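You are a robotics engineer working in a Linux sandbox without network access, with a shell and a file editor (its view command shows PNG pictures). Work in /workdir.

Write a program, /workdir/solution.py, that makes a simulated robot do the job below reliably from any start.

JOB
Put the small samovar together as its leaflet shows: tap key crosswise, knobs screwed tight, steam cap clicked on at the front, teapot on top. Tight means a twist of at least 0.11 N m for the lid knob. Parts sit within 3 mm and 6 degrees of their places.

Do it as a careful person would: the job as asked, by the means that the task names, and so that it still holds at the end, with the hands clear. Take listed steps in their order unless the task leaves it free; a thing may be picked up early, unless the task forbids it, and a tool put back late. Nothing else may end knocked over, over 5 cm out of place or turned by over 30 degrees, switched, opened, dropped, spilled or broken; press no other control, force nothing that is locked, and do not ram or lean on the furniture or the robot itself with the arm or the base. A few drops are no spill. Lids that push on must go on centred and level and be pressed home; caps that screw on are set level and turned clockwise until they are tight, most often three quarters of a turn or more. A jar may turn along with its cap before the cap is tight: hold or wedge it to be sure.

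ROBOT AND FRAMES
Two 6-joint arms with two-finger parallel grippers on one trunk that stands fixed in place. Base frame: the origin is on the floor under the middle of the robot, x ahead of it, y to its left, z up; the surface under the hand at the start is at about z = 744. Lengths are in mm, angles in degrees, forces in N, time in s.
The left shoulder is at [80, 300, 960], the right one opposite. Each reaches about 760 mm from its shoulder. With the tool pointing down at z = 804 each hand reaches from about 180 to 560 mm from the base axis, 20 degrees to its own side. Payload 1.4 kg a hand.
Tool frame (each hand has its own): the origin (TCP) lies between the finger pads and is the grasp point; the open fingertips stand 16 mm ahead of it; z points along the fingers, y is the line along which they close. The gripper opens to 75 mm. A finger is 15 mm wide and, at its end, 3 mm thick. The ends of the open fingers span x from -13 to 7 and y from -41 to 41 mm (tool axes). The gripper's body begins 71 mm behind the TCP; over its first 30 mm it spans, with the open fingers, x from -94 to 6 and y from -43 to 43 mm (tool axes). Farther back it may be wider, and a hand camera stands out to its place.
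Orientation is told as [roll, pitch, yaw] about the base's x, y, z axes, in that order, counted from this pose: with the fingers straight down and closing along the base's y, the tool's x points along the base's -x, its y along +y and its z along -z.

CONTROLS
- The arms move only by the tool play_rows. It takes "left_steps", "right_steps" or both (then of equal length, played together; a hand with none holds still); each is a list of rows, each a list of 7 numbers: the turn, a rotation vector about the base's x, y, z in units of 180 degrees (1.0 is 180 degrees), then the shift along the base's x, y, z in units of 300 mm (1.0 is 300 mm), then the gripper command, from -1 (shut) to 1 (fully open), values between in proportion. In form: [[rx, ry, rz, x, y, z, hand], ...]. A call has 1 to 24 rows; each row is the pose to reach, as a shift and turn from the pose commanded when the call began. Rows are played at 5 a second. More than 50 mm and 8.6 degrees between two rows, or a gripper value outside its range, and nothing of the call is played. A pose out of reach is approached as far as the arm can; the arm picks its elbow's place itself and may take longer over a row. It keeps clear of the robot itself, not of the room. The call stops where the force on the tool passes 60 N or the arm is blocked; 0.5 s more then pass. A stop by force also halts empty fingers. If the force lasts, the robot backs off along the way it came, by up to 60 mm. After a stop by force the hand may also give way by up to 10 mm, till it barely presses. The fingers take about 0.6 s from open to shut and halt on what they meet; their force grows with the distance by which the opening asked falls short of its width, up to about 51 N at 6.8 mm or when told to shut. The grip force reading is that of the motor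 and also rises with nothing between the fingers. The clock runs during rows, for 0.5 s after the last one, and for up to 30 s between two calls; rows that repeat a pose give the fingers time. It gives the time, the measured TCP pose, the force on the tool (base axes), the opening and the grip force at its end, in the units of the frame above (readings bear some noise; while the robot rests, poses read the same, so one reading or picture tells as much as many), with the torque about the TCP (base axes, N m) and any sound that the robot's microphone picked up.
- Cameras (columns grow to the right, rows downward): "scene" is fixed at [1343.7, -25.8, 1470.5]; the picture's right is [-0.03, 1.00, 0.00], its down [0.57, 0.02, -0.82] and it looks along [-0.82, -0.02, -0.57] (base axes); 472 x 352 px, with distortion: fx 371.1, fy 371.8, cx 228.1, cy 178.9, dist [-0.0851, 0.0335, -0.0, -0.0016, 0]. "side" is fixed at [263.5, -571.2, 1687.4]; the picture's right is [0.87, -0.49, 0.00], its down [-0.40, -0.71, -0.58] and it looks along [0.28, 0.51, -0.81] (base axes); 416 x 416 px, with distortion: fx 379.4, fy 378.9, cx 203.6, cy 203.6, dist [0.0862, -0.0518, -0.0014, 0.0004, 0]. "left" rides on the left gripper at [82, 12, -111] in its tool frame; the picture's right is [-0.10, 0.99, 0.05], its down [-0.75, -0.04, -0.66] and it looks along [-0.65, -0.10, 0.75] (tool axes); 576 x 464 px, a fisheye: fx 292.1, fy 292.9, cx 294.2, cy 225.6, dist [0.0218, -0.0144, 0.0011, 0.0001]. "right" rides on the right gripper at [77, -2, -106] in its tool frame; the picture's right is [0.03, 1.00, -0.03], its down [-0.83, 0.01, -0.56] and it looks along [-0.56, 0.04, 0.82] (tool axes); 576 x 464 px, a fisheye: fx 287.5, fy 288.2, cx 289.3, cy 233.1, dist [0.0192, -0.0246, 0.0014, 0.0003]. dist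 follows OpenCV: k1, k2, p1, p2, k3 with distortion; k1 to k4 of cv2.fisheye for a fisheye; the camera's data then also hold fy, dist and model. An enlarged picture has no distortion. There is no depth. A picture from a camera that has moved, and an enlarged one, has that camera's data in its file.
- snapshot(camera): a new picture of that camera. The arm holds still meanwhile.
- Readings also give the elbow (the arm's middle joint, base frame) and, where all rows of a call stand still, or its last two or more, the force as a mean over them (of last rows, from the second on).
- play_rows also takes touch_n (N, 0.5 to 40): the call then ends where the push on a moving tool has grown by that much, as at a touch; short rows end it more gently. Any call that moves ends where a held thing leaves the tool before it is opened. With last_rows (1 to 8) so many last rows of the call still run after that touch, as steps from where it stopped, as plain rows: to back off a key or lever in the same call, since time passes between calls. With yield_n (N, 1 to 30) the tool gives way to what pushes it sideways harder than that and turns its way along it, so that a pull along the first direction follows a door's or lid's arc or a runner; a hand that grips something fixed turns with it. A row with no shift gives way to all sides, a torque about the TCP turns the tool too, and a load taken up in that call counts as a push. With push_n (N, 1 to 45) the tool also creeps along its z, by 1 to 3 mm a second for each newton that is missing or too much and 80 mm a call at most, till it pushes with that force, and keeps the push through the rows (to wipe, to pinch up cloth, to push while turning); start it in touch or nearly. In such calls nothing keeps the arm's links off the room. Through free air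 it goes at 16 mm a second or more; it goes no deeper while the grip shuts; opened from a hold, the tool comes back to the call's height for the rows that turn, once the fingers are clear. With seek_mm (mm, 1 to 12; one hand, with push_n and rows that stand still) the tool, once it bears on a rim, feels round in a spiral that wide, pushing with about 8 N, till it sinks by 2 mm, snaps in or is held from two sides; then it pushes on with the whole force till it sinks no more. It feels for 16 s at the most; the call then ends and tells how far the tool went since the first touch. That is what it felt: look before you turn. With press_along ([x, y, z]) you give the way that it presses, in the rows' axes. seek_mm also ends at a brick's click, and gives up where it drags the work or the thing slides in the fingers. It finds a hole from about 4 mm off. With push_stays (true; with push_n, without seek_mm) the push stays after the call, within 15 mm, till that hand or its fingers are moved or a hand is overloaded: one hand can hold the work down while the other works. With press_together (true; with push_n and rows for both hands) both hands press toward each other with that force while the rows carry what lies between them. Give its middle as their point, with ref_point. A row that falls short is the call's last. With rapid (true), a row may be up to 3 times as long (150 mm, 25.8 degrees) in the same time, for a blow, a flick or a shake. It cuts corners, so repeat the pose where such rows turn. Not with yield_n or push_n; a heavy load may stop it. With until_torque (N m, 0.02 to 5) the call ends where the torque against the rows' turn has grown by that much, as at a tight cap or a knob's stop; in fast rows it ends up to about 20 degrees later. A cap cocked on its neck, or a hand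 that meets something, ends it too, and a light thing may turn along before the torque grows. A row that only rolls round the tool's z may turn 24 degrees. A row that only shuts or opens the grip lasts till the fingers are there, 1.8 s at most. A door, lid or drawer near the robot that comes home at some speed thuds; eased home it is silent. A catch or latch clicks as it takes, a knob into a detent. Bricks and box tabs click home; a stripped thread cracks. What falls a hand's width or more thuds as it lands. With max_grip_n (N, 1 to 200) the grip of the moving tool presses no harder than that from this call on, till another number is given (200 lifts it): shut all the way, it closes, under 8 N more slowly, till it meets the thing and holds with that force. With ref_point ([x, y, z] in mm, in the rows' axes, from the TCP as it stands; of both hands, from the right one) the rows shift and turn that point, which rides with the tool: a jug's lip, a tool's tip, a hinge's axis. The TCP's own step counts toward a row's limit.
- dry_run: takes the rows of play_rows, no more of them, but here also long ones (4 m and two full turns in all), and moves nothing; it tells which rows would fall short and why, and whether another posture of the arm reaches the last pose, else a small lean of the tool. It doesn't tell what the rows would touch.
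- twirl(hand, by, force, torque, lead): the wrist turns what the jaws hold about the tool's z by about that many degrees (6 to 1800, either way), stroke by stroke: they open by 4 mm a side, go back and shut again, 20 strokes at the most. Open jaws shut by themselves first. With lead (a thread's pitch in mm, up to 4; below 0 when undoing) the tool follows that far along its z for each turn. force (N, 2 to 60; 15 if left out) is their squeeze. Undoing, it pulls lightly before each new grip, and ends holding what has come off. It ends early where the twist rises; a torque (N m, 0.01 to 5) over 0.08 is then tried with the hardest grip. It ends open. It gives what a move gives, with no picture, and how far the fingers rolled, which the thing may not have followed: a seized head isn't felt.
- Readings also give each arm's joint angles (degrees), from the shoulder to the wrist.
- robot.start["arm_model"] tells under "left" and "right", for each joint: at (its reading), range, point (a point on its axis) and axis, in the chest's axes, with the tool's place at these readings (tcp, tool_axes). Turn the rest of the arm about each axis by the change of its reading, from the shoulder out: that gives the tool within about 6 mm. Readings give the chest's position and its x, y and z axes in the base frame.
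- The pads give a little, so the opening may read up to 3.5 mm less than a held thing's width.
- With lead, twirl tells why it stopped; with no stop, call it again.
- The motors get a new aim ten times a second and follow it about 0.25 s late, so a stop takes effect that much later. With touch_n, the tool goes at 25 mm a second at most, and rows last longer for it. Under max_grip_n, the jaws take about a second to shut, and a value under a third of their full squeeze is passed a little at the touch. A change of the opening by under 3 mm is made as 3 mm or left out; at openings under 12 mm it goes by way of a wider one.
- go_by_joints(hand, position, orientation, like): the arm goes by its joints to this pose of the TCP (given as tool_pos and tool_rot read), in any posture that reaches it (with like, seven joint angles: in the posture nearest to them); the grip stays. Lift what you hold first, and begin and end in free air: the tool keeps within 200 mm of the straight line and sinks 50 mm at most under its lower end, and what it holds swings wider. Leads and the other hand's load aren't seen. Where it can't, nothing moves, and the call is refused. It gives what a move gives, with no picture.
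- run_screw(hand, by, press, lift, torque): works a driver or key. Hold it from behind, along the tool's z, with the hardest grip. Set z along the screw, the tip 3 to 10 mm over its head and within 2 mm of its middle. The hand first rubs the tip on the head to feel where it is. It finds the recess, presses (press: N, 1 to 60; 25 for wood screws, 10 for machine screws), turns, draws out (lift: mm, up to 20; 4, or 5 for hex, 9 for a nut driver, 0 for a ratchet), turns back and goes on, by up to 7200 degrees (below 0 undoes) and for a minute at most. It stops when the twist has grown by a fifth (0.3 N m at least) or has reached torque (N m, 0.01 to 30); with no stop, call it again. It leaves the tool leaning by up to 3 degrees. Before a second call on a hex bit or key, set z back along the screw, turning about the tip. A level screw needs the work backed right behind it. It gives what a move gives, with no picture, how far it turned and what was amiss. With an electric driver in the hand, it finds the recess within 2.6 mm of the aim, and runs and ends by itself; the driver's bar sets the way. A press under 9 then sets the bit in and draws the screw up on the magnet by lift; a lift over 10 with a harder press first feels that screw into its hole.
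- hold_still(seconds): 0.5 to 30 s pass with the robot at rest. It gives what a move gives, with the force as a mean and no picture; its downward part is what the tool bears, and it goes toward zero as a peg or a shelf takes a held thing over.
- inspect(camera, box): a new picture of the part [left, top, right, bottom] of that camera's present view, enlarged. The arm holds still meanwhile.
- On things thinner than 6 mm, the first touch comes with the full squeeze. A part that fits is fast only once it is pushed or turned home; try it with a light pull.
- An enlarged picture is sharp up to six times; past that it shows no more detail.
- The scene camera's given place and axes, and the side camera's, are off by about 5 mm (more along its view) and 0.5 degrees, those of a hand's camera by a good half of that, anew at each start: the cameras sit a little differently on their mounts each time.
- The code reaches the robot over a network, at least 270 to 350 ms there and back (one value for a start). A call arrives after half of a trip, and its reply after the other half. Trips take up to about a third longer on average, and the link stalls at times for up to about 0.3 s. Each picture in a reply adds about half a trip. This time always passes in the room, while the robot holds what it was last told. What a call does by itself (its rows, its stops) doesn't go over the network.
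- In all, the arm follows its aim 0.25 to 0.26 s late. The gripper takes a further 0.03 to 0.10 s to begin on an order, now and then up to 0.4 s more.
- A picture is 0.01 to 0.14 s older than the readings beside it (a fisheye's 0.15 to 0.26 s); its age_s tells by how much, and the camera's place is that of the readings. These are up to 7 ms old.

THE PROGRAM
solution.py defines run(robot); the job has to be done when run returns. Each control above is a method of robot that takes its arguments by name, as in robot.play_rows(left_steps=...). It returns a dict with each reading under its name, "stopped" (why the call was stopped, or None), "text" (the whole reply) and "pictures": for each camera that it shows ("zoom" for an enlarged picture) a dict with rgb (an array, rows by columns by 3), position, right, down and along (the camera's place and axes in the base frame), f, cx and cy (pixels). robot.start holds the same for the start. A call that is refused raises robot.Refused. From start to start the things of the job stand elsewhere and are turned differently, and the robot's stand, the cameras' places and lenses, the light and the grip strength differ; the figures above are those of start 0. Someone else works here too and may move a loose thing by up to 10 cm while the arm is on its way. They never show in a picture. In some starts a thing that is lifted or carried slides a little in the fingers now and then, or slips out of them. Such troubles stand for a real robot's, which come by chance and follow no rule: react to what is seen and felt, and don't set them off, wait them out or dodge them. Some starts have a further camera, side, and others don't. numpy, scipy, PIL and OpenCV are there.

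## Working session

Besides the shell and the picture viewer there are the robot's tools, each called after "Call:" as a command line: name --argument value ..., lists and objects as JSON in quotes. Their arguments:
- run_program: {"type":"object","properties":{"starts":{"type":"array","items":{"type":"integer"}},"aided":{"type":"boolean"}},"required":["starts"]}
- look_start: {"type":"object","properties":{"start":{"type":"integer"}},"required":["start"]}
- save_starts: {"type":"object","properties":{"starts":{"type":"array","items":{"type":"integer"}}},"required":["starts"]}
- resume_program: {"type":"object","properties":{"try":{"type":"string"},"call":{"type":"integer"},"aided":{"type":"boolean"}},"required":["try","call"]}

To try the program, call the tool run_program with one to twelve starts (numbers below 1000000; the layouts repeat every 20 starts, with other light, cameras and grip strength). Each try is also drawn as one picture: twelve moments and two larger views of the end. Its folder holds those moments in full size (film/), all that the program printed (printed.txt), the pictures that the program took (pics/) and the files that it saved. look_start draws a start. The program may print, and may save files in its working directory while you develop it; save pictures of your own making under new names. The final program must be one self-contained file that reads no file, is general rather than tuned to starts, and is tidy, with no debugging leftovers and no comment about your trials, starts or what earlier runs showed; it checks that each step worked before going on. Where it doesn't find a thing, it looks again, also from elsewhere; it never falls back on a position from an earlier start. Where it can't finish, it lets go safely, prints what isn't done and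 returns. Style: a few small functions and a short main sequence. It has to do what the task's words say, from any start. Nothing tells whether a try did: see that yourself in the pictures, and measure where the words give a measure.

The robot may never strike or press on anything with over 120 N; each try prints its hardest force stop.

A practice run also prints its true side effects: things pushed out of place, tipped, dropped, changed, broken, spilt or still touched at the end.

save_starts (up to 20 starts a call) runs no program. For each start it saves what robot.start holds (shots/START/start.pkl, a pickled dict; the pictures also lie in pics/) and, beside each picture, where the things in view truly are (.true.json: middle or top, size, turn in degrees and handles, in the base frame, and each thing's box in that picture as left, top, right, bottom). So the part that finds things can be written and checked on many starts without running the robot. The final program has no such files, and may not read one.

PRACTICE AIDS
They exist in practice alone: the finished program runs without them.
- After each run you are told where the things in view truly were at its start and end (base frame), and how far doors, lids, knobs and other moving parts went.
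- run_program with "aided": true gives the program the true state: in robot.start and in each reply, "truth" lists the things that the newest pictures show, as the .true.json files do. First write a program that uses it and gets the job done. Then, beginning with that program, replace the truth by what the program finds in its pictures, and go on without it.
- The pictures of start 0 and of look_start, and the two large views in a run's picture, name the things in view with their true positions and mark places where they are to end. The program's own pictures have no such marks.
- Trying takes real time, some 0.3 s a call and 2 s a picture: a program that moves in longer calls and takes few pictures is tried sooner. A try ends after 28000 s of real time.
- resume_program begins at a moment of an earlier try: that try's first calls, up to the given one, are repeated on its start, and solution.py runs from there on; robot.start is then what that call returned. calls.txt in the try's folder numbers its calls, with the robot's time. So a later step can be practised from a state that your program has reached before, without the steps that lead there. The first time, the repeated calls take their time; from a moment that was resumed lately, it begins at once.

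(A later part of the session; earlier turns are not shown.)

```bash
cd /workdir; sed -n 366,640p solution.py
```

```text
class Picture(Lens):
    """An enlarged picture. Its pose is the camera's in the frame in which things are fitted."""

    def __init__(self, data):
        super().__init__(data)
        self.rgb = data["rgb"]
        self.blockers, self.riders = [], 0
        self._fields = {}

    def project(self, points):
        return self.pixels(apply(inv(self.pose), points))

    def move(self, change):
        """Moves the camera, and with it the first blockers, which ride on its hand."""
        self.pose = change @ self.pose
        self.blockers = [(shape, change @ T if k < self.riders else T) for k, (shape, T) in enumerate(self.blockers)]

    def rays(self, pixels):
        flat = (np.asarray(pixels, float) - self.middle) / self.focal
        return unit(np.concatenate([flat, np.ones_like(flat[..., :1])], -1)) @ self.pose[:3, :3].T

    def scale(self, point):
        """Pixels to the millimetre at a point."""
        return self.focal[0] / max(apply(inv(self.pose), point)[2], 1)

    @cached_property
    def brightness(self):
        return np.median(self.rgb.max(2)) + 1

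    @cached_property
    def tones(self):
        return 20 * np.sqrt(self.rgb.astype(np.float32) + 12)

    @cached_property
    def smooth(self):
        return cv2.GaussianBlur(self.tones, (0, 0), 0.9)

    def field(self, step):
        """How clear an edge is at each pixel and which way it runs, as a doubled angle, in a picture step times smaller."""
        if step not in self._fields:
            small = cv2.GaussianBlur(self.tones, (0, 0), 0.5 + 0.6 * step)[::step, ::step]
            gx, gy = cv2.Sobel(small, -1, 1, 0) / 8, cv2.Sobel(small, -1, 0, 1) / 8
            xx, yy, xy = (cv2.GaussianBlur((a * b).sum(2), (0, 0), 0.6) for a, b in ((gx, gx), (gy, gy), (gx, gy)))
            around = cv2.dilate(xx + yy, np.ones((5, 5), np.uint8))
            self._fields[step] = np.dstack([xx - yy, 2 * xy]) / (0.6 * (xx + yy) + 0.4 * around + 12)[..., None]
        return self._fields[step]


def outline(picture, shape, T, count=300):
    """About count evenly spread points on the lines of a shape that show in a picture, and the lines' directions."""
    eye = apply(inv(T), picture.pose[:3, 3])
    e = shape.edges
    view = eye - (e[:, :3] + e[:, 3:6]) / 2
    faces = ((e[:, 6:9] * view).sum(1) > 0).astype(int) + ((e[:, 9:12] * view).sum(1) > 0)
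    rows = np.flatnonzero(np.where(faces == 2, e[:, 13], (faces == 1) * e[:, 12]))
    ends = picture.project(apply(T, e[rows, :6].reshape(-1, 2, 3)))
    length = norm(np.diff(np.clip(ends, -20, picture.size + 20), axis=1)[:, 0], axis=1)
    length *= ((ends.max(1) > 0) & (ends.min(1) < picture.size)).all(1)
    total = np.cumsum(length)
    if not len(total) or total[-1] < 10:
        return np.zeros((0, 3)), np.zeros((0, 3))
    marks = np.arange(0.5, total[-1], max(total[-1] / count / 1.5, 2.0))
    k = np.searchsorted(total, marks)
    a, b = e[rows[k], :3], e[rows[k], 3:6]
    points = b + (a - b) * ((total[k] - marks) / length[k])[:, None]
    pixels = picture.project(apply(T, points))
    keep = ((pixels > 3) & (pixels < picture.size - 4)).all(1)
    for other, place in [(shape, T), *picture.blockers]:
        if keep.any():
            keep[keep] = ~other.hides(apply(inv(place) @ T, points[keep]), apply(inv(place), picture.pose[:3, 3]))
    return points[keep], unit(b - a)[keep]


def normals(picture, T, points, ways):
    """Where outline points lie in a picture, and the outline's normals there."""
    pixels = picture.project(apply(T, points))
    along = unit(picture.project(apply(T, points + 0.1 * ways)) - pixels)
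    return pixels, along[:, ::-1] * [1, -1]


def edges_across(picture, pixels, across, reach):
    """The offsets along each normal, and at each offset how clear an edge peaks there and just where."""
    offsets = np.arange(-reach - 2, reach + 3)
    grid = (pixels[:, None] + offsets[:, None] * across[:, None]).astype(np.float32)
    along = (across[:, None, ::-1] * [1, -1]).astype(np.float32)
    strips = [cv2.remap(picture.smooth, grid + s * along, None, cv2.INTER_LINEAR, borderMode=cv2.BORDER_REPLICATE)
              for s in (-2, 0, 2)]
    strip = sum(strips) / 3
    slope = norm(strip[:, 2:] - strip[:, :-2], axis=2) / 2
    sideways = norm(strips[2] - strips[0], axis=2)[:, 2:-2] / 4
    before, peak, after = slope[:, :-2], slope[:, 1:-1], slope[:, 2:]
    clear = peak ** 2 / (peak ** 2 + 6 + 6 * sideways ** 2) * ((peak >= before) & (peak > after) & (peak > 1))
    return offsets[2:-2] + 0.5 * (after - before) / np.maximum(2 * peak - before - after, 1e-3) * (clear > 0), clear


def slopes(picture, T, points, pixels, across):
    """By how many pixels each part of a step would move the outline points along their normals."""
    world = apply(T, points)
    slope = np.stack([((picture.project(world + 0.01 * e) - pixels) * across).sum(1) / 0.01 for e in np.eye(3)], 1)
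    return np.c_[slope, np.radians(np.cross(world - T[:3, 3], slope))]


def trust_in(clear, off, width):
    return clear / (1 + (off / width) ** 2) ** 2


def pull(picture, T, points, ways, width):
    """For each outline point: how far off its likeliest edge lies, how far to trust that, and how a step would move it."""
    pixels, across = normals(picture, T, points, ways)
    offsets, clear = edges_across(picture, pixels, across, int(2.5 * width) + 1)
    likely = trust_in(clear, offsets, width)
    best = np.arange(len(points)), likely.argmax(1)
    return offsets[best], likely[best], slopes(picture, T, points, pixels, across)


class Fit:
    """A fitted pose, how well the outline matches (0 to 1), how many points it has and how closely they fix the pose."""

    def __init__(self, T, match=0.0, points=0, information=np.zeros((6, 6))):
        self.pose, self.match, self.points, self.information = T, match, points, information


def firmness(spread):
    return np.diag(1 / np.square(spread)) if np.ndim(spread) == 1 else np.linalg.inv(spread)


def explore(pictures, shape, T, prior, spread, scatter):
    """The best of many quick fits that begin at poses round T, with outlines scattered by about so many pixels."""
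    reach, stiffness, tables = int(6 * scatter) + 4, firmness(spread), []
    for picture in pictures:
        points, ways = outline(picture, shape, T, 320 // len(pictures))
        if len(points) > 5:
            pixels, across = normals(picture, T, points, ways)
            tables.append((*edges_across(picture, pixels, across, reach), slopes(picture, T, points, pixels, across)))
    if not tables:
        return T
    offsets, clear, slope = map(np.concatenate, zip(*tables))
    each, grid, squares = np.arange(len(slope)), np.arange(-reach, reach + 1), slope[:, :, None] * slope[:, None]
    steps = np.random.default_rng(0).multivariate_normal(np.zeros(6), np.linalg.inv(squares.mean(0) / scatter ** 2 + stiffness), 120)
    steps *= np.linspace(0, 1, len(steps))[:, None] ** 0.3
    for width in np.geomspace(0.7 * scatter + 0.6, 1.3, 3):
        likeliest = (clear[:, None] * np.float32(trust_in(1, grid - grid[:, None], width))).argmax(2)
        for _ in range(3):
            at = steps @ slope.T
            edge = each, likeliest[each, np.clip(np.round(at).astype(int) + reach, 0, 2 * reach)]
            off, strain = offsets[edge] - at, gap(T, prior) - steps
            trust = trust_in(clear[edge], off, width)
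            weight = trust / (2.5 * width) ** 2
            steps += np.linalg.solve(np.tensordot(weight, squares, 1) + stiffness, ((weight * off) @ slope + strain @ stiffness)[..., None])[..., 0]
    return moved(T, steps[(trust.mean(1) - 0.003 * (strain @ stiffness * strain).sum(1)).argmax()])


def refine(pictures, shape, T, prior, spread, widths=(4, 2.5, 1.5, 1.0), count=300):
    """Moves a pose till the shape's outline lies on the pictures' edges; spread tells how far prior may be off."""
    stiffness = firmness(spread)
    for width in widths:
        lines = [(p, *outline(p, shape, T, count)) for p in pictures]
        lines = [line for line in lines if len(line[1]) > 5]
        if not lines:
            return Fit(T)
        for _ in range(4):
            off, trust, slope = map(np.concatenate, zip(*(pull(p, T, points, ways, width) for p, points, ways in lines)))
            weighted = slope.T * trust / (2.5 * width) ** 2
            information = weighted @ slope
            T = moved(T, np.linalg.solve(information + stiffness, weighted @ off + stiffness @ gap(T, prior)))
    return Fit(T, trust.mean(), len(trust), information)


def slide(picture, shape, T, reach, grain):
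    """Slides a shape's outline over a picture by up to reach mm, in steps of about grain mm.

    Gives the score of every shift, and a function that tells which pixel the shape's centre has after a shift.
    """
    centre = apply(T, shape.centre)
    step = int(np.clip(round(grain * picture.scale(centre)), 1, 8))
    r = int(np.clip(reach * picture.scale(centre), step, picture.size.max()) / step)
    points, ways = outline(picture, shape, T, 110)
    scores = np.zeros((2 * r + 1, 2 * r + 1), np.float32)
    if len(points) > 12:
        pixels, across = normals(picture, T, points, ways)
        field = picture.field(step)
        first, second = (np.pad(field[..., k], r + 1) for k in (0, 1))
        for (u, v), (x, y) in zip(np.round(pixels / step).astype(int) + 1, across.astype(np.float32)):
            window = slice(v, v + 2 * r + 1), slice(u, u + 2 * r + 1)
            scores += first[window] * (x * x - y * y) + second[window] * (2 * x * y)
        scores /= len(points) + 8
    return scores, picture.project(centre) + step * (np.moveaxis(np.indices(scores.shape)[::-1], 0, -1) - r)


def peaks(scores, count):
    """The places of the highest local maxima."""
    rows, columns = np.nonzero((scores >= cv2.dilate(scores, np.ones((5, 5), np.uint8))) & (scores > 0))
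    order = np.argsort(-scores[rows, columns])[:count]
    return list(zip(rows[order], columns[order]))


def best_turn(picture, shape, T, turns):
    """Turns a pose about its own axis, within a range, till the shape's marks lie on the picture's edges."""
    def score(turn):
        points, ways = outline(picture, shape.marks, T @ spin(turn), 70)
        return pull(picture, T @ spin(turn), points, ways, 2.5)[1].sum() / (len(points) + 10) if len(points) else 0

    def merit(U):
        points, ways = outline(picture, shape.marks, U, 3000)
        favour = 1.25 if abs(gap(T, U)[5]) < 6 else 1
        return favour * (pull(picture, U, points, ways, 1.0)[1] - 0.15).sum() if len(points) else 0

    step = np.clip(np.degrees(4 / picture.scale(T[:3, 3]) / shape.radius), 0.8, 3)
    angles = np.arange(-turns, turns, step)
    tops = [T @ spin(angles[k]) for _, k in peaks(np.array([[score(a) for a in angles]], np.float32), 10 if turns > 30 else 4)]
    return max([refine([picture], shape, U, U, [2, 2, 2, 1, 1, 2], (2, 1.2)).pose for U in [T] + tops], key=merit)


def candidates(picture, shape, guesses, reach, level):
    """Poses near the guessed ones at which the outline may lie, each with its guess, the likeliest first.

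    With level, they keep the guesses' heights; else their distances from the camera.
    """
    found, eye = [], picture.pose[:3, 3]
    for T in guesses:
        scores, pixels = slide(picture, shape, T, reach, shape.radius / 40)
        line = apply(T, shape.centre) - eye
        for place in peaks(scores, 3):
            ray = picture.rays(pixels[place])
            turn = swing(line, ray)
            change = shift(*(ray * line[2] / ray[2] - line)) if level else pose(turn, eye - turn @ eye)
            found.append((scores[place], change @ T, change @ T if level else T))
    found.sort(key=lambda f: -f[0])
    return [(start, guess) for score, start, guess in found if score > 0.5 * found[0][0]]


def locate(pictures, shape, starts, spread, turns=0, merit=lambda fit: fit.match * fit.points / (fit.points + 10)):
    """The best fit of a shape from some candidates; spread gives how far a guess may be off."""
    fits = [(refine(pictures[:1], shape.core if turns > 30 else shape, start, guess, spread(guess), (5, 3, 2), 160), guess)
            for start, guess in starts]
    if not fits:
        return Fit(np.eye(4))
    best, guess = max(fits, key=lambda f: merit(f[0]))
    scatter = np.clip(0.02 * shape.radius * pictures[0].scale(best.pose[:3, 3]), 1.5, 5)
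    T = rough = explore(pictures[:1], shape.core if turns > 30 else shape, best.pose, guess, spread(guess), scatter)
    if shape.marks and turns:
        T = best_turn(pictures[0], shape, rough, turns)
        guess = guess @ spin(gap(rough, T)[5])
    T = explore(pictures, shape, T, guess, spread(guess), max(scatter / 2, 1.5))
    return refine(pictures, shape, T, guess, spread(guess), (1.5, 1.0), 400)


def fit_near(picture, shape, guesses, reach, spread, turns=0, grain=0.05):
    """The best fit of a shape within reach of any guessed pose; grain is the share by which its distance is varied."""
    line = apply(guesses[0], shape.centre) - picture.pose[:3, 3]
    count = int(0.7 * reach / (grain * norm(line)))
    guesses = [shift(*(grain * k * line)) @ T for T in guesses for k in range(-count, count + 1)]
    starts = candidates(picture, shape.core if turns > 30 else shape, guesses, reach, level=False)
    return locate([picture], shape, starts[:6], lambda _: spread, turns)


def enlarge(robot, camera, lens, point, radius):
    """An enlarged picture of a ball, whose middle is given in the camera's axes."""
    sideways = unit(np.cross([0, 1, 0], point))
    rim = lens.pixels(point + radius * np.array([sideways, -sideways, *np.outer([1, -1], unit(np.cross(point, sideways)))]))
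    half = np.clip((rim.max(0) - rim.min(0)) / 2, lens.size.min() / 14, lens.size.min() * 0.4)
    middle = np.clip((rim.max(0) + rim.min(0)) / 2, half, lens.size - half)
    corners = np.round(np.r_[middle - half, middle + half]).astype(int).tolist()
    return Picture(robot.inspect(camera=camera, box=corners)["pictures"]["zoom"])


# ---------------------------------------------------------------- arms

DOWN = np.diag([-1.0, 1.0, -1.0])
LIMITS = np.array([[-148, -88, 24, -88, 2, -118], [173, 118, 175, 88, 178, 118]])
UPPER_ARM, FOREARM, WRIST, HAND_LENGTH, HAND_OFFSET = 264.0, 252.2, 74.0, 166.3, 44.0
STIFFNESS = np.radians([80, 80, 80, 10, 10, 10]) * 1000  # N mm per degree
QUIVER = np.array([0.35, 0.85, -0.85, -1.1, 0.5, 0.4])  # degrees that shake each joint free of its friction
WIDE_OPEN = 75.0
FINGERTIP = np.array([3.5, 0, 15.5])  # the corner that is lowest when the fingers lean forward
```

```bash
cd /workdir; sed -n 900,1030p solution.py; sed -n 1536,1644p solution.py; sed -n 1225,1352p solution.py
```

```text
class Grip:
    """A way to take a thing: at some height and way out from its axis, where it has some width, from some turns about
    the axis. cost tells how far the grip is shunned, seat_cost how much more so at the seat."""

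    def __init__(self, height, width, turns=range(0, 360, 10), out=0.0, cost=0.0, seat_cost=0.0, when_upright=True):
        self.point, self.width, self.turns = (out, 0, height), width, turns
        self.cost, self.seat_cost, self.when_upright = cost, seat_cost, when_upright


class Thing:
    """A thing on the table.

    period: the turn after which it looks the same, 0 if it is round; tilts: the ways it may lie; home: where to look
    first; parent and seat: its place in the finished samovar; depth: how far it sinks into that place.
    """

    def __init__(self, name, shape, tint, period=0, tilts=(0,), home=None, grips=(), parent=None, seat=None, depth=0.0):
        self.name, self.shape, self.tint, self.period, self.tilts, self.home = name, shape, tint, period, tilts, home
        self.grips, self.parent, self.seat, self.depth = grips, parent, seat, depth
        self.pose, self.sure, self.seated, self.tight, self.done = None, False, False, False, False
        self.last_near, self.not_at, self.unsearched, self.failures, self.turned, self.presses = [], [], [], 0, 0, 0
        self.astray = False  # whether it may have come to rest aslant, on something else
        self.taken_from = None  # the pose from which it was last picked up
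        self.squeeze, self.weight = 30.0, 0.15  # N
        self.fair = FAIR  # the least match by which a hand's camera knows it on the table
        self.disturbs = []  # the parts that are checked again once this one is in place
        self.rest = 0.0  # how far over its seat it is let go
        self.fastens, self.loose_fit, self.turn_tolerance, self.shift_tolerance = False, False, 3.5, np.inf
        self.pad_depths, self.viewing_lean, self.tilts_after_fall = (9, 13) if len(tilts) > 1 else (9,), 50, tilts
        self.skews = {0: 0}  # the turns with which it may be set into its seat, to be straightened there, and their costs

    @property
    def centre(self):
        return apply(self.pose, self.shape.centre)

    @property
    def goal(self):
        return self.parent.pose @ self.seat

    def lose(self, place):
        """Notes that it has gone missing near a place."""
        self.pose, self.seated, self.sure, self.done, self.astray = None, False, False, False, True
        self.last_near, self.unsearched, self.turned, self.tilts = [place], [], 0, self.tilts_after_fall

    def miss(self):
        """Notes that it is not where it was taken to be: it has been moved, or something else was taken for it."""
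        self.not_at.append(self.centre)
        if self.sure:
            self.lose(self.centre)
        self.pose, self.tilts = None, self.tilts_after_fall

    def slip(self, place):
        """Notes that it has fallen from a place. Over its seat, it may have dropped into it."""
        done = self.done
        self.lose(place)
        if norm((place - self.goal[:3, 3])[:2]) < 12:
            self.pose, self.seated, self.done = self.goal, True, done

    def unspun(self, T, before):
        """A new pose; if the thing is round, without a turn about its axis from the pose before."""
        return T if self.period else pose(swing(before[:3, 2], T[:3, 2]) @ before[:3, :3], T[:3, 3])

    def resting(self, tilt, turn, place):
        """Its pose when it lies on a surface with its middle over a place."""
        R = rot(turn * UP) @ rot([tilt, 0, 0])
        middle = R @ self.shape.core.centre
        return pose(R, place - np.r_[middle[:2], (self.shape.corners @ R[2]).min() * (tilt > 0)])


class Bench:
    """The robot, the table's height and all things on the table."""

    def __init__(self, robot):
        self.robot, self.level, self.rng = robot, 744.0, np.random.default_rng(0)
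        self.sounds = []
        self.arms = [Arm(robot, hand, self.sounds) for hand in HANDS]
        self.fixed = {name: Lens(data) for name, data in robot.start["pictures"].items() if name not in HANDS}
        self.views = {}
        handles = [Grip(136, width, turns, out) for width, turns in ((14.2, (90, 270)), (49.8, (0, 180))) for out in (-98.2, 98.2)]
        self.body = Thing("samovar", BODY, "brass", 360, grips=handles)
        left, right = self.boards = [Thing(name, BOARD, "blue", 180) for name in ("lid board", "teapot board")]
        self.stand = Thing("key stand", KEY_STAND, "brass")
        flats = range(15, 360, 30)
        key_grips = [Grip(43, 6, (0, 180)), Grip(43, 33, (90, 270)),
                     *[Grip(11, 11.8, (turn, turn + 180), when_upright=False) for turn in range(60, 121, 15)]]
        pot_grips = [Grip(33, 7.4, [180], 57), Grip(33, 7.4, [0], 57, 1, 25), Grip(58.5, 47, flats, 0, 5, 9)]
        self.key = Thing("tap key", KEY, "brass", 180, (0, 100, 118), left, key_grips, self.body, shift(0, -102.1, 66), 20)
        self.lid = Thing("lid", LID, "brass", 360, (0,), left, [Grip(24, 49, flats)], self.body, shift(z=146.3), 53)
        self.knobs = [Thing(f"lid knob {k + 1}", KNOB, "dark", 0, (0, 90), left, [Grip(24, 22.6)],
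                            self.lid, shift(x, 0, LID_TOP), 10) for k, x in enumerate((-52.6, 52.6))]
        self.cap = Thing("steam cap", CAP, "brass", 0, (0, 90), right, [Grip(11, 18.7)], self.lid, shift(0, -48, LID_TOP), 8)
        self.crown = Thing("crown", CROWN, "brass", 0, (0,), right, [Grip(32, 72), Grip(8, 49.4, when_upright=False)],
                           self.lid, shift(z=30.5), 23)
        self.pot = Thing("teapot", POT, "white", 360, (0,), right, pot_grips, self.lid, shift(z=61.5), 7)
        self.pot_lid = Thing("teapot lid", POT_LID, "white", 0, (0, 127), right, [Grip(24.5, 14.8)], self.pot, shift(z=53.5), 7)
        for small, rest in zip((*self.knobs, self.cap), (3.0, 3.0, 1.7)):
            small.fastens, small.squeeze, small.rest, small.fair = True, 200.0, rest, 0.33
        for loose in (self.crown, self.pot, self.pot_lid):
            loose.loose_fit, loose.rest = True, 1.5
        self.lid.weight, self.crown.weight, self.pot.weight = 1.7, 0.5, 0.9
        self.lid.turn_tolerance, self.crown.shift_tolerance, self.pot.shift_tolerance = 2.2, 1.8, 1.8
        for skew in (30, 60, 90, -60, -30):
            self.key.skews[skew], self.pot.skews[skew], self.pot.skews[-skew] = 12, 3 + abs(skew) / 30, 3 + abs(skew) / 30
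        self.key.viewing_lean, self.lid.viewing_lean, self.pot.viewing_lean = 130, 60, 45
        for thing, tilts in [(self.lid, (13, 26)), (self.cap, (142, 180)), (self.crown, (15, 68, 180)), (self.pot, (15, 63, 90, 125, 180)),
                             *[(part, (180,)) for part in (*self.knobs, self.pot_lid)]]:
            thing.tilts_after_fall += tilts
        self.knobs[1].disturbs, self.cap.disturbs, self.pot_lid.disturbs = [self.lid], [self.lid], [self.pot, self.key]
        self.parts = [self.key, self.lid, *self.knobs, self.cap, self.crown, self.pot, self.pot_lid]

    @property
    def clicked(self):
        """Whether the steam cap was heard to snap on, and not to pop off again."""
        return self.sounds[-1:] == ["snap"]

    @property
    def begun(self):
        """Whether any part is in place, so that the way the samovar faces is beyond doubt."""
        return any(part.done for part in self.parts)

    def other(self, arm):
        return self.arms[arm is self.arms[0]]

    def holder(self, thing):
        return next((arm for arm in self.arms if arm.held is thing), None)

    def standing(self, but=()):
        """The things whose places are known and that no hand holds."""
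        return [t for t in (self.body, self.stand, *self.boards, *self.parts)
    board.pose = refine(pictures[:1], board.shape, T, T, [5, 5, 0.5, 0.2, 0.2, 2], (3, 2, 1.5, 1)).pose


def upright(T, shape):
    """A pose stood upright about the shape's middle."""
    return about(apply(T, shape.centre), rotvec(swing(T[:3, 2], UP))) @ T


def see(bench, arm, thing, reach=8.0, turns=0, detail=None, anchor=True):
    """Looks at a standing thing with a hand's camera. With anchor that puts the hand's pose right, else the thing's.

    reach and turns tell how far it may be from where it is thought to be; detail is a ball to enlarge as well.
    """
    shape, standing, loose = bench.figure(thing), thing.pose[2, 2] > 0.98, thing.parent and not thing.seated
    level = standing and not (loose and thing.astray)
    pictures = [bench.blocked(arm.look(thing.centre, 0.9 * shape.radius + reach), thing)]
    steps = min(turns, 90) // 15 * (thing is bench.key)
    twists = 15 * np.arange(-steps, steps + 1) if standing or not turns else (0, -14, 14, 166, 180, 194)
    guesses = [about(thing.centre, twist * UP) @ thing.pose for twist in twists]
    spread = np.r_[np.full(3, reach), 3, 3, 5] if level else np.r_[np.full(3, reach), 3 + np.full(3, min(turns, 7))]
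    fit, before = fit_near(pictures[0], shape, guesses, reach, spread, turns * standing), arm.pose
    if fit.match < (thing.fair if loose else FAIR) or loose and fit.match < GOOD and likeness(pictures[0], thing, fit.pose) < 0.3:
        return Fit(fit.pose)
    if detail:
        pictures.append(bench.blocked(arm.look(apply(fit.pose @ inv(thing.pose), detail[0]), detail[1]), thing))
        fit = refine(pictures, shape, explore(pictures, shape, fit.pose, fit.pose, spread, 2.5), fit.pose, spread, (1.5, 1.0), 400)
    if level:
        doubt = np.linalg.inv(fit.information + np.diag(1 / spread ** 2))[3:5, 3:5]
        arm.learn_level(fit.pose[:3, 2], 6 * doubt + 0.15 * np.eye(2))
        for picture in pictures:
            picture.move(arm.pose @ inv(before))
        T = arm.pose @ inv(before) @ fit.pose
        fit = refine(pictures, shape, T, upright(T, shape), [reach, reach, reach, 0.3, 0.3, 5], (1.5, 1.0), 400)
    step = anchor * (apply(thing.pose, shape.core.centre) - apply(fit.pose, shape.core.centre))
    if norm(arm.offset + step) > 40 or arm.knows_errors and norm(step[:2]) > 18:  # it is the thing that has moved
        moving = bench.body if thing.seated else thing
        bench.update(moving, shift(*-step[:2]) @ moving.pose)
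        step[:2] = 0
    arm.offset = arm.offset + step
    bench.update(thing, thing.unspun(shift(*step) @ fit.pose, thing.pose))
    return fit


def spot(bench, arm, thing, reach, turns, detail=None):
    """Sees a part of the samovar, and looks farther round if it is not where it was."""
    if see(bench, arm, thing, reach, turns, detail).match < FAIR and see(bench, arm, thing, 45, 30, detail).match < FAIR:
        raise Trouble(f"the {thing.name} is not where it was")


def see_held(bench, arm, reach=3.0):
    """Looks at the thing in a hand and notes how it sits between the fingers."""
    thing, tool = arm.held, arm.pose
    picture = bench.blocked(arm.look(apply(tool @ arm.hold, thing.shape.centre), 0.9 * thing.shape.radius + reach + 4), thing)
    axes = np.kron(np.eye(2), tool[:3, :3])
    spread = axes @ np.diag([reach, 1.5, reach, 2, 4 + reach / 2, 2]) ** 2 @ axes.T
    pivots = (0, -10, 10) if reach > 5 else (0,)
    fit = fit_near(picture, thing.shape, [tool @ pose(rot([0, a, 0])) @ arm.hold for a in pivots], reach, spread, 12)
    if fit.match > FAIR:
        arm.hold = thing.unspun(inv(arm.pose) @ fit.pose, arm.hold)
    return fit


def find(bench, thing):
    """Finds a loose part with the fixed cameras: where it was last, or by its board."""
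    best, places = Fit(np.eye(4)), [*map(bench.on_board, [thing.home.centre, *thing.last_near]), *bench.ledges(thing)]
    for place, camera in itertools.product(places, bench.fixed):
        if (camera, *place) not in bench.views:
            bench.views[(camera, *place)] = view_of(bench, camera, place, 200)
        best = max(best, search(bench, bench.views[(camera, *place)], thing, place, 175), key=lambda f: f.match)
        if best.match > GOOD:
            break
    if best.match > (GOOD + 0.06 * len(thing.not_at) if thing.sure or thing.not_at else FAIR):
        thing.pose, thing.sure = best.pose, best.match > GOOD
    return best


def find_nearby(bench, arm, thing, place, reach):
    """Looks for a loose part near a place with a hand's camera. Tells whether it is there."""
    place = np.r_[place[:2], max(bench.floor(place), bench.level + BOARD_TOP)]
    fit = search(bench, arm.look(place, reach + thing.shape.radius), thing, place, reach, 5)
    found = fit.match > thing.fair + 0.1
    if found:
        thing.pose = upright(fit.pose, thing.shape) if fit.pose[2, 2] > 0.99 else fit.pose
    return found


def find_cocked(bench, arm, thing):
    """Looks with a hand's camera whether a missing part stands cocked, half out of its seat."""
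    mouth, half_out = apply(thing.goal, thing.depth * UP), raised(thing.goal, 0.6 * thing.depth)
    guesses = [about(mouth, rot(way * UP) @ [tilt, 0, 0]) @ half_out @ spin(turn)
               for tilt in (12, 25) for way in range(0, 360, 30) for turn in range(0, thing.period or 1, 30)]
    picture = bench.blocked(arm.look(apply(half_out, thing.shape.centre), thing.shape.radius + 25), thing)
    fit = fit_near(picture, thing.shape, guesses, 8, [6, 6, 6, 8, 8, 15], grain=1)
    if fit.match > thing.fair + 0.07:
        thing.pose, thing.sure = fit.pose, True


def survey(bench, arms=()):
    """Finds everything on the table, the large things first. Some arms' cameras may help to look for the samovar."""
    bench.views.clear()
    find_samovar(bench, arms)
    for board, side in zip(bench.boards, (1, -1)):
        find_board(bench, board, side)
    bench.stand.pose = bench.key.home.pose
    for thing in sorted(bench.parts, key=lambda t: -t.shape.radius):
        if not thing.seated and not bench.holder(thing):
            find(bench, thing)


    raise Trouble("no clear way for the arm")


@lru_cache(None)
def grasps(thing):
    """A table of the kinds of grasp, and for each kind the tool's poses in the thing's frame."""
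    kinds, poses, count = [], [], max(len(grip.turns) for grip in thing.grips)
    for grip, depth, lean in itertools.product(thing.grips, thing.pad_depths, LEANS):
        cost = grip.cost + min(((lean - 25) / 40) ** 2, 4) + (depth - thing.pad_depths[0]) / 3
        kinds.append((grip.width, lean, cost, grip.seat_cost + (max(lean - thing.viewing_lean, 0) / 10) ** 2, grip.when_upright))
        poses.append([aimed(turn, lean, grip.point) @ shift(1.5, 0, -depth) for turn in np.resize(grip.turns, count)])
    middle = thing.shape.core.centre  # lying, it may also be taken by its two ends
    for side, extra in itertools.product((-90, 90), range(0, 360 // count, 15)):
        kinds.append((2 * middle[2], 90, 4, 0, False))
        poses.append([spin(turn + extra) @ pose(rot([side, 0, 0]) @ DOWN, middle) @ shift(1.5, 0, -10)
                      for turn in range(0, 360, 360 // count)])
    if thing.shape is CAP:  # the fingers' back edges may also be laid level across its top
        for extra, (lean, x, z) in itertools.product((0, 5), [(-50, 17, -3.8), (-50, 24, 4.7), (-46, 31.5, 14)]):
            kinds.append((ASTRIDE, lean, 100, 0, True))
            poses.append([aimed(turn + extra, lean, 17 * UP) @ shift(x, 0, z) for turn in range(0, 360, 360 // count)])
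    return np.rec.fromrecords(kinds, names="width, lean, cost, seat_cost, when_upright"), np.array(poses)


def backed_off(T, width, distance):
    """Tool poses drawn back from a grasp: sideways where the thing leaves the fingers no play, else up and back."""
    way = UP - T[..., :3, 2] if width + PLAY / 2 < WIDE_OPEN else 0.5 * UP + unit(T[..., :3, 0] * [1, 1, 0])
    T = T.copy()
    T[..., :3, 3] += distance * unit(way)
    return T


def vantage(T, width):
    """The tool poses from which a hand looks at a thing before and after a grasp."""
    return raised(backed_off(T, width, 55), 15)


def awkwardness(bench, arm, thing, T, tools, width, rise):
    """How awkward it is to come to a thing at pose T, or to raise it from there, with each of some tool poses."""
    stops = np.stack([tools, backed_off(tools, width, 22), vantage(tools, width), raised(tools, rise)], 1)
    room = posture(arm.base, stops)[0].min(1)
    floor = min(apply(T, thing.shape.corners)[:, 2].min(), bench.level + BOARD_TOP) - bench.level
    opening, cost = min(width + PLAY, WIDE_OPEN), np.full(len(tools), np.inf)
    usable = np.flatnonzero((room > 3) & (abs(tools[:, 2, 1]) < 0.6))
    usable = usable[clearance(bench, arm, tools[usable], opening, [])[:, 1] > floor - 1]
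    if len(usable):
        others = bench.obstacles([thing])
        near = clearance(bench, arm, tools[usable], opening, others + [(thing.shape, T)]) - [0, floor - 2]
        usable, near = usable[near.min(1) > -10], near.min(1)[near.min(1) > -10]
        far = clearance(bench, arm, stops[usable, 1:].reshape(-1, 4, 4), opening, others)[:, 0].reshape(-1, 3)
        clear = np.minimum(near, (far - [1, 6, 1]).min(1))
        sideways = wrap(heading(tools[usable, :3, 1].T) - 90 - heading(T[:3, 3] - arm.base))
        cost[usable] = (np.maximum(20 - room[usable], 0) / 11) ** 2 + (np.maximum(5 - clear, 0) / 3) ** 2 + (sideways / 90) ** 2
        spot, eyes = apply(T, (thing.depth + 3) * UP), (tools[usable] @ arm.mount)[:, None, :3, 3]
        sight = spot + np.linspace(0.2, 0.8, 9)[:, None] * (eyes - spot)
        cost[usable] += np.clip((8 - distance_of(sight, np.zeros(9), others)) / 4, 0, 4) + 18 * (near < -4)
    return cost


def grasp_costs(bench, thing, T, rise):
    """The awkwardness of each grasp of a thing at pose T, by arm, kind and turn."""
    kinds, poses = grasps(thing)
    costs = np.full((2, *poses.shape[:2]), np.inf)
    widths = set(kinds.width[kinds.when_upright | (T[2, 2] < 0.98)])
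    free_arms = [(k, arm) for k, arm in enumerate(bench.arms) if not arm.claim and not arm.held]
    for (k, arm), width in itertools.product(free_arms, widths):
        tools = T @ poses[kinds.width == width]
        cost = awkwardness(bench, arm, thing, T, tools.reshape(-1, 4, 4), width, rise)
        costs[k, kinds.width == width] = cost.reshape(tools.shape[:2])
    return costs


class Move:
    """One carrying of a thing: the arm, its grasp and the grasp's width, and the stopover it leads to, if any."""

    def __init__(self, bench, thing, taking, leaving, stopover=None):
        kinds, poses = grasps(thing)
        costs = taking + (leaving if thing.period == 360 else leaving.min(2, keepdims=True)) + kinds.cost[:, None]
        costs = costs + thing.failures * np.random.default_rng(thing.failures).uniform(0, 2, (2, len(kinds), 1))
        arm, kind, turn = np.unravel_index(costs.argmin(), costs.shape)
        self.cost, self.arm, self.grasp, self.width = costs.min(), bench.arms[arm], poses[kind, turn], kinds.width[kind]
        self.lean, self.stopover = kinds.lean[kind], stopover


def stopovers(bench, thing):
    """Poses in which a thing may be set down for a new grasp."""
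    standing, balls = thing.pose[2, 2] > 0.98, thing.shape.balls
    middle = apply(thing.pose, thing.shape.core.centre)
    places = bench.free_places(thing)
    if standing and thing.period == 360:
        places = [np.r_[middle[:2], bench.floor(middle)], *places[:min(thing.failures, 3)]]
    poses = [thing.resting(0, turn, place) for place in places for turn in range(0, thing.period or 1, 30)]
    if not standing:
        poses += [thing.resting(tilt, turn, place) for tilt in thing.tilts[1:2] for place in places[:3] for turn in range(0, 360, 30)]
    others = bench.obstacles([thing], with_boards=False)
    return [T for T in poses if distance_of(apply(T, balls[:, :3])[None], balls[:, 3], others)[0] > 3]


def plan(bench, thing):
    """The next move of a part: to its seat, or to the first of up to two stopovers if no one grasp suits both ends."""
    def cheapest(costs, stops):
        moves = [Move(bench, thing, costs, there + onward + 3, T) for T, there, onward in stops]
        return min([Move(bench, thing, costs, at_seat)] + moves, key=lambda move: move.cost)

    taking = grasp_costs(bench, thing, thing.pose, 30)
    at_seat = np.min([grasp_costs(bench, thing, thing.goal @ spin(skew), thing.depth + 25) + cost
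                      for skew, cost in thing.skews.items()], 0) + grasps(thing)[0].seat_cost[:, None]
    best = cheapest(taking, [])
    if best.cost > 7:
        stops = [(T, grasp_costs(bench, thing, T, 30), np.inf) for T in stopovers(bench, thing)]
        for _ in range(2):
            stops = [(T, there, cheapest(there, [s for s in stops if s[2] < 40]).cost) for T, there, _ in stops]
        best = cheapest(taking, stops)
    return best


def placing(bench, arm, goal, rise, skews):
    """The cost and the pose, of all that look like a goal or are skewed from it, in which the held thing is best set down."""
    goals = np.array([[goal @ spin(skew + turn) for turn in range(0, 360, arm.held.period or 5)] for skew in skews])
    costs = [awkwardness(bench, arm, arm.held, alike[0], alike @ inv(arm.hold), arm.width, rise) + cost
             for cost, alike in zip(skews.values(), goals)]
    return np.min(costs), goals.reshape(-1, 4, 4)[np.argmin(costs)]


def seating(bench, arm):
    return placing(bench, arm, arm.held.goal, arm.held.depth + 25, arm.held.skews)


def plan_turn(bench, thing, turn=0):
```

```bash
cd /workdir; cat dev/r3.py; cat dev/r1.py; cat dev/rig.py; cat dev/ed.py; ls dev
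```

```text
def fresh(robot,done):
    RIG.robot=robot=Proxy(robot); RIG.names=None
    now=robot.hold_still(seconds=0.5); pics={}
    for c in ('scene','side'):
        try: pics[c]=robot.snapshot(camera=c)['pictures'][c]
        except robot.Refused: pass
    RIG.start={'pictures':pics}; robot.start={**now,**RIG.start}
    b=Bench(robot)
    for a in b.arms: a.find_aim()
    find_samovar(b,())
    for t in b.parts[:done]: t.pose,t.seated,t.done,t.sure=t.goal,True,True,True
    survey(b)
    return b
def run(robot):
    b=fresh(robot,2)
    try:
        b.stand.pose=shift(290,190,b.level)
        k1,k2=b.knobs
        if k2.pose is None or abs(k2.pose[2,2])>.5 or norm(k2.centre[:2]-[292,241])>25: k2.pose,k2.sure=k1.pose,True
        k1.lose(np.array([279.,307,766])); survey(b)
        RIG.names=['lid knob 1']; RIG.patience=4
        global screw_tight
        def screw_tight(b,t): t.failures=99; raise Trouble('enough')
        assemble(b)
    except Trouble as e: print('Giving up',e)
    except Exception: log(traceback.format_exc()); raise
    finish(b)
def run(robot):
    trial(robot)


# ================================================================ development rig
import os, pickle, time, traceback, sys
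sys.path.insert(0,'/workdir/dev')
class M:
    def draw(pic,items,crop=None,size=480):
        k=size/max(pic.rgb.shape[:2]); im=cv2.resize(pic.rgb,None,fx=k,fy=k,interpolation=cv2.INTER_AREA if k<1 else cv2.INTER_CUBIC)
        for shape,T in items:
            P,W=outline(pic,shape,T,350)
            if not len(P): continue
            off,tr,_=pull(pic,T,P,W,1.0)
            for q,t in zip(pic.project(apply(T,P)),tr):
                cv2.circle(im,tuple(int(x) for x in np.round(((q+.5)*k-.5)*16)),14,(0,255,0) if t>.3 else (255,0,255),-1,cv2.LINE_AA,4)
        return im
from proxy import Proxy
np.set_printoptions(precision=1, suppress=True, linewidth=200)
cv2.setNumThreads(1)
TN={'samovar':'small samovar','lid board':'samovar lid board','lid':'small samovar lid','crown':'samovar crown','teapot':'spotted teapot','teapot lid':'spotted teapot lid','lid knob 1':'lid knob','lid knob 2':'lid knob'}
class Rig: pass
RIG=Rig(); RIG.last=None; RIG.depth=0
def log(*a):
    with open('trace.txt','a') as f: print('%3d'%RIG.robot.n,'  '*RIG.depth,*a,file=f)
def fmt(v): return '['+' '.join('%.1f'%x for x in v)+']'
def true_of(thing,T):
    L=[t for t in (RIG.robot.truth or []) if t['name']==TN.get(thing.name,thing.name)]
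    c=apply(T,thing.shape.centre)
    return min(L,key=lambda t:norm(t['centre']-c)) if L else None
def err(thing,T):
    t=true_of(thing,T)
    if t is None: return ''
    return 'err%s yaw%.0f tilt%.0f/%.0f'%(fmt(apply(T,thing.shape.centre)-t['centre']),wrap(heading(T[:,0])-t['yaw'],thing.period) if thing.period else 0,angle_between(T[:3,2],UP),t['tilt'])
def wrapped(name,after):
    f=globals()[name]
    def g(*a,**k):
        RIG.depth+=1
        try: r=f(*a,**k)
        finally: RIG.depth-=1
        after(r,*a,**k); return r
    globals()[name]=g
def save_fit(tag,name,fit):
    if RIG.last is None: return
    pics,shape,T=RIG.last; os.makedirs('fits',exist_ok=True)
    im=np.hstack([cv2.resize(M.draw(p,[(shape,T)],size=480),(480,480)) for p in pics]).copy()
    cv2.putText(im,'%d %s %s %.2f'%(RIG.robot.n,tag,name,fit.match),(4,16),0,.55,(255,255,0),2)
    cv2.imwrite('fits/%03d_%s_%s.jpg'%(RIG.robot.n,tag,name.replace(' ','')),im[...,::-1])
def _refine(r,pics,shape,*a,**k): RIG.last=([copy.copy(p) for p in pics],shape,r.pose)
wrapped('refine',_refine)
def _see(r,bench,arm,thing,*a,**k):
    log('see',arm.hand[0],thing.name,'%.2f/%d'%(r.match,r.points),'off',fmt(arm.offset),'slack',fmt(arm.slack[2:]),err(thing,thing.pose)); save_fit('see',thing.name,r)
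    RIG.robot.note(dict(call='see',n=RIG.robot.n,thing=thing.name,hand=arm.hand,match=r.match,rel=inv(RIG.last[0][0].pose)@RIG.last[2],tool=arm.pose,read=arm.read,mount=arm.mount,pose=thing.pose))
wrapped('see',_see)
def _held(r,bench,arm,*a,**k):
    t=arm.held; T=arm.pose@arm.hold; h=arm.hold
    log('held',t.name,'%.2f/%d'%(r.match,r.points),'hold',fmt(apply(h,t.shape.centre)),'axis',fmt(100*h[:3,2]),'to goal',fmt(np.r_[apply(inv(t.goal),T[:3,3]),rotvec(swing(UP,T[:3,2]))[:2],wrap(heading(T[:,0])-heading(t.goal[:,0]),t.period) if t.period else 0])); save_fit('held',t.name,r)
    RIG.robot.note(dict(call='held',n=RIG.robot.n,thing=t.name,hand=arm.hand,match=r.match,rel=inv(RIG.last[0][0].pose)@RIG.last[2],tool=arm.pose,read=arm.read,mount=arm.mount,pose=T))
wrapped('see_held',_held)
wrapped('find',lambda r,b,t,*a,**k:log('find',t.name,'%.2f'%r.match,err(t,r.pose)))
wrapped('find_samovar',lambda r,b,*a:log('samovar',err(b.body,b.body.pose),'level %.1f'%b.level))
wrapped('find_board',lambda r,b,t,s:log(t.name,err(t,t.pose)))
wrapped('plan',lambda m,b,t:log('plan',t.name,m.arm.hand,'lean',m.lean,'w',m.width,'cost %.1f'%m.cost,'stopover'*(m.stopover is not None)))
_play=Arm.play
def play(s,aims,**o):
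    steps=[gap(s.aim,T) for T in aims]
    try: r=_play(s,aims,**o)
    except Trouble as e: log('TROUBLE',e,s.reply['stopped']); raise
    R=s.reply; h=s.hand
    extra=[l for l in R['text'].split('\n') if l and not l.startswith(('time_s','left','right','chest'))]
    if RIG.quiet and not extra: return r
    log('play',h[0],len(steps),fmt(steps[-1]),o or '','g%.0f'%s.grip,'-> open %.1f'%s.opening,'F',fmt(R[h+'_force']),'Mz %.2f'%R[h+'_moment'][2],*extra); return r
Arm.play=play
RIG.quiet=0
def quiet(name):
    f=getattr(Arm,name)
    def g(s,T,*a,**k):
        RIG.quiet+=1; n=RIG.robot.n
        try: r=f(s,T,*a,**k)
        finally: RIG.quiet-=1
        log(name,s.hand[0],'x%d'%(RIG.robot.n-n),'left',fmt(gap(s.pose,T)),'sag',fmt(s.sag[:3]),'' if r is True else r if r is False else '%.1f'%r); return r
    setattr(Arm,name,g)
quiet('settle'); quiet('lower')
_creep=Arm.creep
def creep(s,*path,push=None,**k):
    if push is None: return _creep(s,*path,**k)
    RIG.quiet+=push is not None
    try: _creep(s,*path,push=push,**k)
    finally: RIG.quiet-=push is not None
    if push is not None: log('push',fmt(gap(path[-1],s.pose)[[0,1,2,5]]),'F',fmt(s.reply[s.hand+'_force']),'Mz',s.reply[s.hand+'_moment'][2],truths(TN.get(s.held.name,s.held.name) if s.held else 'steam cap','small samovar lid','small samovar',near=s.pose[:3,3]))
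Arm.creep=creep
ARM_KEYS='claim sag aim width offset slack doubt mount told_mount hold grip knows_errors finger_match'.split()
def state(b):
    return dict(n=RIG.robot.n,level=b.level,sounds=list(b.sounds),things={t.name:{k:getattr(t,k) for k in('pose','seated','sure','done','turned','last_near','tight','astray','tilts','presses')} for t in(b.body,b.stand,*b.boards,*b.parts)},
           arms=[{**{k:getattr(a,k) for k in ARM_KEYS},'read':a.read,'opening':a.opening,'held':a.held and a.held.name} for a in b.arms])
def restore(b,d):
    b.level=d['level']; b.sounds[:]=d.get('sounds',[]); N={t.name:t for t in(b.body,b.stand,*b.boards,*b.parts)}
    for n,v in d['things'].items(): N[n].__dict__.update(v)
    for a,v in zip(b.arms,d['arms']): a.__dict__.update(v); a.held=N.get(v['held'])
    return N
def checkpoint(b,tag,**extra):
    pickle.dump(dict(state(b),start=RIG.start,extra=extra),open('cp_%03d.pkl'%RIG.robot.n,'wb')); log('=== checkpoint',tag)
def cased(name):
    f=globals()[name]
    def g(b,arm,*a,**k):
        s=state(b); r=f(b,arm,*a,**k)
        RIG.robot.note(dict(call='case',fn=name,hand=arm.hand,args=[x.name if isinstance(x,Thing) else x for x in a],kw=k,before=s,after=state(b),match=r.match)); return r
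    globals()[name]=g
cased('see'); cased('see_held')
def begin(robot,resume=None):
    RIG.robot=robot=Proxy(robot); RIG.start={'pictures':robot.start['pictures']} if not resume else None
    if not resume: return Bench(robot),None
    d=pickle.load(open(resume,'rb')); RIG.start=d['start']; robot.n=d['n']
    now=robot.hold_still(seconds=0.5); robot.start={**now,**d['start']}
    Arm.find_fingers=lambda s:None
    b=Bench(robot); restore(b,d)
    return b,d['extra']
def truths(*names,near=np.zeros(3)):
    L=[min(c,key=lambda t:norm(t['centre']-near)) for n in names for c in [[t for t in RIG.robot.truth or [] if t['name']==n]] if c]
    return ' | '.join('%d %d %d y%d t%d'%(*t['centre'],t['yaw'],t['tilt']) for t in L)

def _mis(r,b,arm,t,*a,**k):
    log('MISFIT',t.name,fmt([*gap(t.goal,t.pose)[:3],r]),'true',truths(TN.get(t.name,t.name),near=t.centre),'/',truths(TN.get(t.parent.name,t.parent.name)),'/',truths('small samovar'))
wrapped('misfit',_mis)
RIG.inplan=0; _ph=plan_hold
def plan_hold(*a,**k):
    RIG.inplan=1
    try: return _ph(*a,**k)
    finally: RIG.inplan=0
for _n in('plan_hold','plan_drag','plan_turn','plan_press','plan_strokes','plan_sweep'): wrapped(_n,lambda m,b,t,_n=_n,**k:RIG.inplan and _n!='plan_hold' or log(_n,t.name,m.arm.hand,'lean',m.lean,'w',m.width,'cost %.1f'%m.cost,getattr(m,'sweep','')))
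wrapped('find_nearby',lambda r,b,a,t,*x:(log('nearby',t.name,r,r and err(t,t.pose)),save_fit('near',t.name,Fit(None,r))))
wrapped('straighten',lambda r,b,t,a:log('STRAIGHTENED',t.name,'%.1f'%a))
wrapped('screw_tight',lambda r,b,t:log('TIGHT',t.name,t.turned))
wrapped('steady',lambda r,b,t,p:checkpoint(b,t.name+' steadied'))
wrapped('wind',lambda r,b,t,e:checkpoint(b,t.name+' wound'))
wrapped('withdraw',lambda r,b,a:log('withdrawn',a.hand))
wrapped('survey',lambda r,b,*a:checkpoint(b,'survey'))
wrapped('seat',lambda r,b,t:checkpoint(b,t.name+' seated'))
wrapped('find_cocked',lambda r,b,a,t:(log('cocked',t.name,t.pose is not None and err(t,t.pose)),save_fit('cocked',t.name,Fit(None,0))))
wrapped('install',lambda r,b,t:(setattr(t,'done',True),checkpoint(b,t.name+' done'),log('time',RIG.robot.st['time_s'],'real %d'%(time.time()-RIG.t0),'cpu %d'%time.process_time())))
RIG.t0=time.time()
_print=print
def print(*a,**k):
    _print(*a,**k)
    if not k: log('PRINT',*a)
_install=install
def install(b,t):
    if t.failures>RIG.patience or RIG.names and t.name not in RIG.names: t.failures=99; raise Trouble('enough')
    _install(b,t)
RIG.patience=9
def trial(robot,names=None,resume=None,first=None):
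    b,_=begin(robot,resume)
    try:
        if not resume:
            take_stock(b)
        RIG.names=names
        if first: first(b)
        assemble(b)
    except (Trouble,robot.Refused) as e: print('Giving up',e)
    except Exception: log(traceback.format_exc()); raise
    finish(b)
def sub(p,a,b):
    p='/workdir/'+p; s=open(p).read(); assert a in s,(p,a[:60]); open(p,'w').write(s.replace(a,b))
def between(p,a,b,new):
    p='/workdir/'+p; s=open(p).read(); i=s.index(a); j=s.index(b,i+1) if b else len(s); open(p,'w').write(s[:i]+new+s[j:])
__pycache__
b_dev_old.py
bias2.py
bundle.py
cal2.py
cal3.py
calib.py
core.py
cp.py
cpb.py
ed.py
geo.py
lib.py
mkcp.py
models.py
params.json
params_029.json
params_030.json
proxy.py
r1.py
r2.py
r3.py
r4.py
r5.py
r6.py
r7.py
r8.py
replay.py
rig.py
t_board.py
t_dark.py
t_find.py
t_hold.py
t_key.py
t_key1.py
t_lying.py
t_off.py
t_plan.py
t_pot.py
t_rail.py
t_slack.py
t_stand.py
t_stiff.py
t_surv.py
t_survey.py
t_tmp.py
t_trunk.py
truth.py
vis.py
```

```bash
cd /workdir; cat dev/replay.py; cat dev/proxy.py; grep -h "plan tap key" runs/06*/trace.txt runs/05*/trace.txt | awk '{print $8,$9}' | sort | uniq -c; grep -n "FAIR, GOOD\|^FAIR\|^GOOD" solution.py; grep -n "^KEY = " -A6 solution.py; nproc
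```

```text
import os; os.environ['OPENBLAS_NUM_THREADS']='1'
import sys,glob,time; sys.path[:0]=['/workdir/dev','/workdir']
os.makedirs('/tmp/rp',exist_ok=True); os.chdir('/tmp/rp')
import solution as S
from solution import *
from vis import tile
S.save_fit=lambda *a:None; S.log=lambda *a:None
def entries(path):
    with open(path,'rb') as f:
        while 1:
            try: yield pickle.load(f)
            except (EOFError,pickle.UnpicklingError): return
def dec(p): return {**p,'rgb':cv2.imdecode(p['rgb'],1)}
class Fake:
    n=0; truth=None
    def note(s,e): pass
    def snapshot(s,camera): return {'pictures':{camera:dec(s.snaps[camera])}}
    def inspect(s,**k): s.last=s.queue.pop(0) if s.queue else s.last; return {'pictures':{'zoom':dec(s.last)}}
Arm.find_fingers=lambda s:None
def cases(runs,pick=lambda c:True):
    for f in sorted(sum((glob.glob(f'/workdir/runs/{r.replace("_","_start")}{"" if "_" in r else "*"}/log.pks') for r in runs),[])):
        R=Fake(); R.snaps={}; pics=[]; b=None
        for e in entries(f):
            R.truth=e.get('truth') or R.truth
            if e['call']=='snapshot': R.snaps[e['cam']]=e['pic']; R.start={**e['st'],'pictures':{}}
            if e['call']=='inspect': pics=pics[-5:]+[e]
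            if e['call']=='case':
                k=HANDS.index(e['hand']); e['thing']=e['args'][0] if e['fn']!='see_held' else e['before']['arms'][k]['held']
                e['id']=f.split('/')[3].replace('start','')+':%d'%e['after']['n']; e['seated']=e['before']['things'][e['thing']]['seated']
                if not pick(e): continue
                RIG.robot=R; b=b or Bench(R); N=restore(b,e['before']); R.queue=[p['pic'] for p in pics if p['n']>e['before']['n']]
                t=time.process_time()
                e['fit']=getattr(S,e['fn'])(b,b.arms[k],*[N[a] if isinstance(a,str) else a for a in e['args']],**e['kw'])
                e['time']=time.process_time()-t; e['last']=RIG.last; e['b']=b; e['arm']=b.arms[k]; e['obj']=N[e['thing']]; e['truth']=R.truth
                yield e
def overlay(e,k=0,size=500):
    pics,shape,T=e['last']; im=M.draw(pics[k],[(shape,T)],size=size); cv2.putText(im,'%s %.2f'%(e['id'],e['fit'].match),(4,16),0,.55,(255,255,0),2); return im
if __name__=='__main__':
    G={}
    for e in cases(sys.argv[1].split(','),eval('lambda c:'+(sys.argv[2] if len(sys.argv)>2 else 'True'))):
        G.setdefault((e['fn'],e['thing'].rstrip('12 '),e['seated']),[]).append((e['match'],e['fit'].match,e['time'],e['id']))
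    for k,v in sorted(G.items()):
        a=np.array([x[:3] for x in v]); print(*k,len(v),'old %.3f new %.3f t %.1f'%tuple(a.mean(0)),'worst',*['%s %.2f'%(x[3],x[1]) for x in sorted(v,key=lambda x:x[1])[:3]])
import pickle, cv2, numpy as np
class Proxy:
    """Logs every call; pictures are kept as JPEG."""
    def __init__(s,robot): s.r=robot; s.start=robot.start; s.Refused=robot.Refused; s.st=robot.start; s.tag=''; s.f=open('log.pks','wb'); s.n=0; s.truth=robot.start.get('truth'); s.extra=None
    def __getattr__(s,name):
        def call(**k):
            r=getattr(s.r,name)(**k); s.n+=1
            if 'left_tool_pos' in r: s.st=r
            if r.get('truth'): s.truth=r['truth']
            e=dict(call=name,args=k,n=s.n,name=s.tag,cam=k.get('camera'),text=r.get('text'),truth=r.get('truth'),st={a:b for a,b in s.st.items() if a not in('pictures','arm_model','truth')})
            for d in (r.get('pictures') or {}).values():
                e['pic']={**d,'rgb':cv2.imencode('.jpg',d['rgb'],[1,96,cv2.IMWRITE_JPEG_SAMPLING_FACTOR,cv2.IMWRITE_JPEG_SAMPLING_FACTOR_444])[1]}
            s.note(e); return r
        return call
    def note(s,e): pickle.dump(e,s.f); s.f.flush()
def read_log(path):
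    out=[]
    with open(path,'rb') as f:
        while 1:
            try: e=pickle.load(f)
            except (EOFError,pickle.UnpicklingError): return out
            if 'pic' in e: e['pic']['rgb']=cv2.imdecode(e['pic']['rgb'],1)
            out.append(e)
      4 w 11.8
     32 w 33.0
     17 w 6.0
895:FAIR, GOOD = 0.25, 0.42  # matches of an outline
300:KEY = Shape(
301-    Lathe([(0, 0), (4.2, 0), (5.9, 3.2, 0), (5.9, 19.9), (9.4, 19.9), (9.4, 23.1), (3.65, 23.1), (3.65, 27.9, 0), (0, 27.9)]),
302-    Hull([(side * x, y, z) for x, z in [(0, 23.9), (14.8, 37.4), (16.3, 41.7), (13.2, 52.4), (0, 57.6)]
303-          for side in (-1, 1) for y in (-3, 3)]))
304-LID = Shape(
305-    Lathe([(20, 10.9, 0), (62, 5, 0), (62, 0, 0), (65, 0), (65, 6, 0), (70.3, 6), (70.3, 8.95), (61, 10.9, 0), (48, 13.5, 0),
306-           (33.5, 14.05, 1), (32.3, 13.95, 1), (24.4, 13.9, 0), (24.4, 30.85), (21.45, 30.85), (20, 29.45)], sides=64),
2
```

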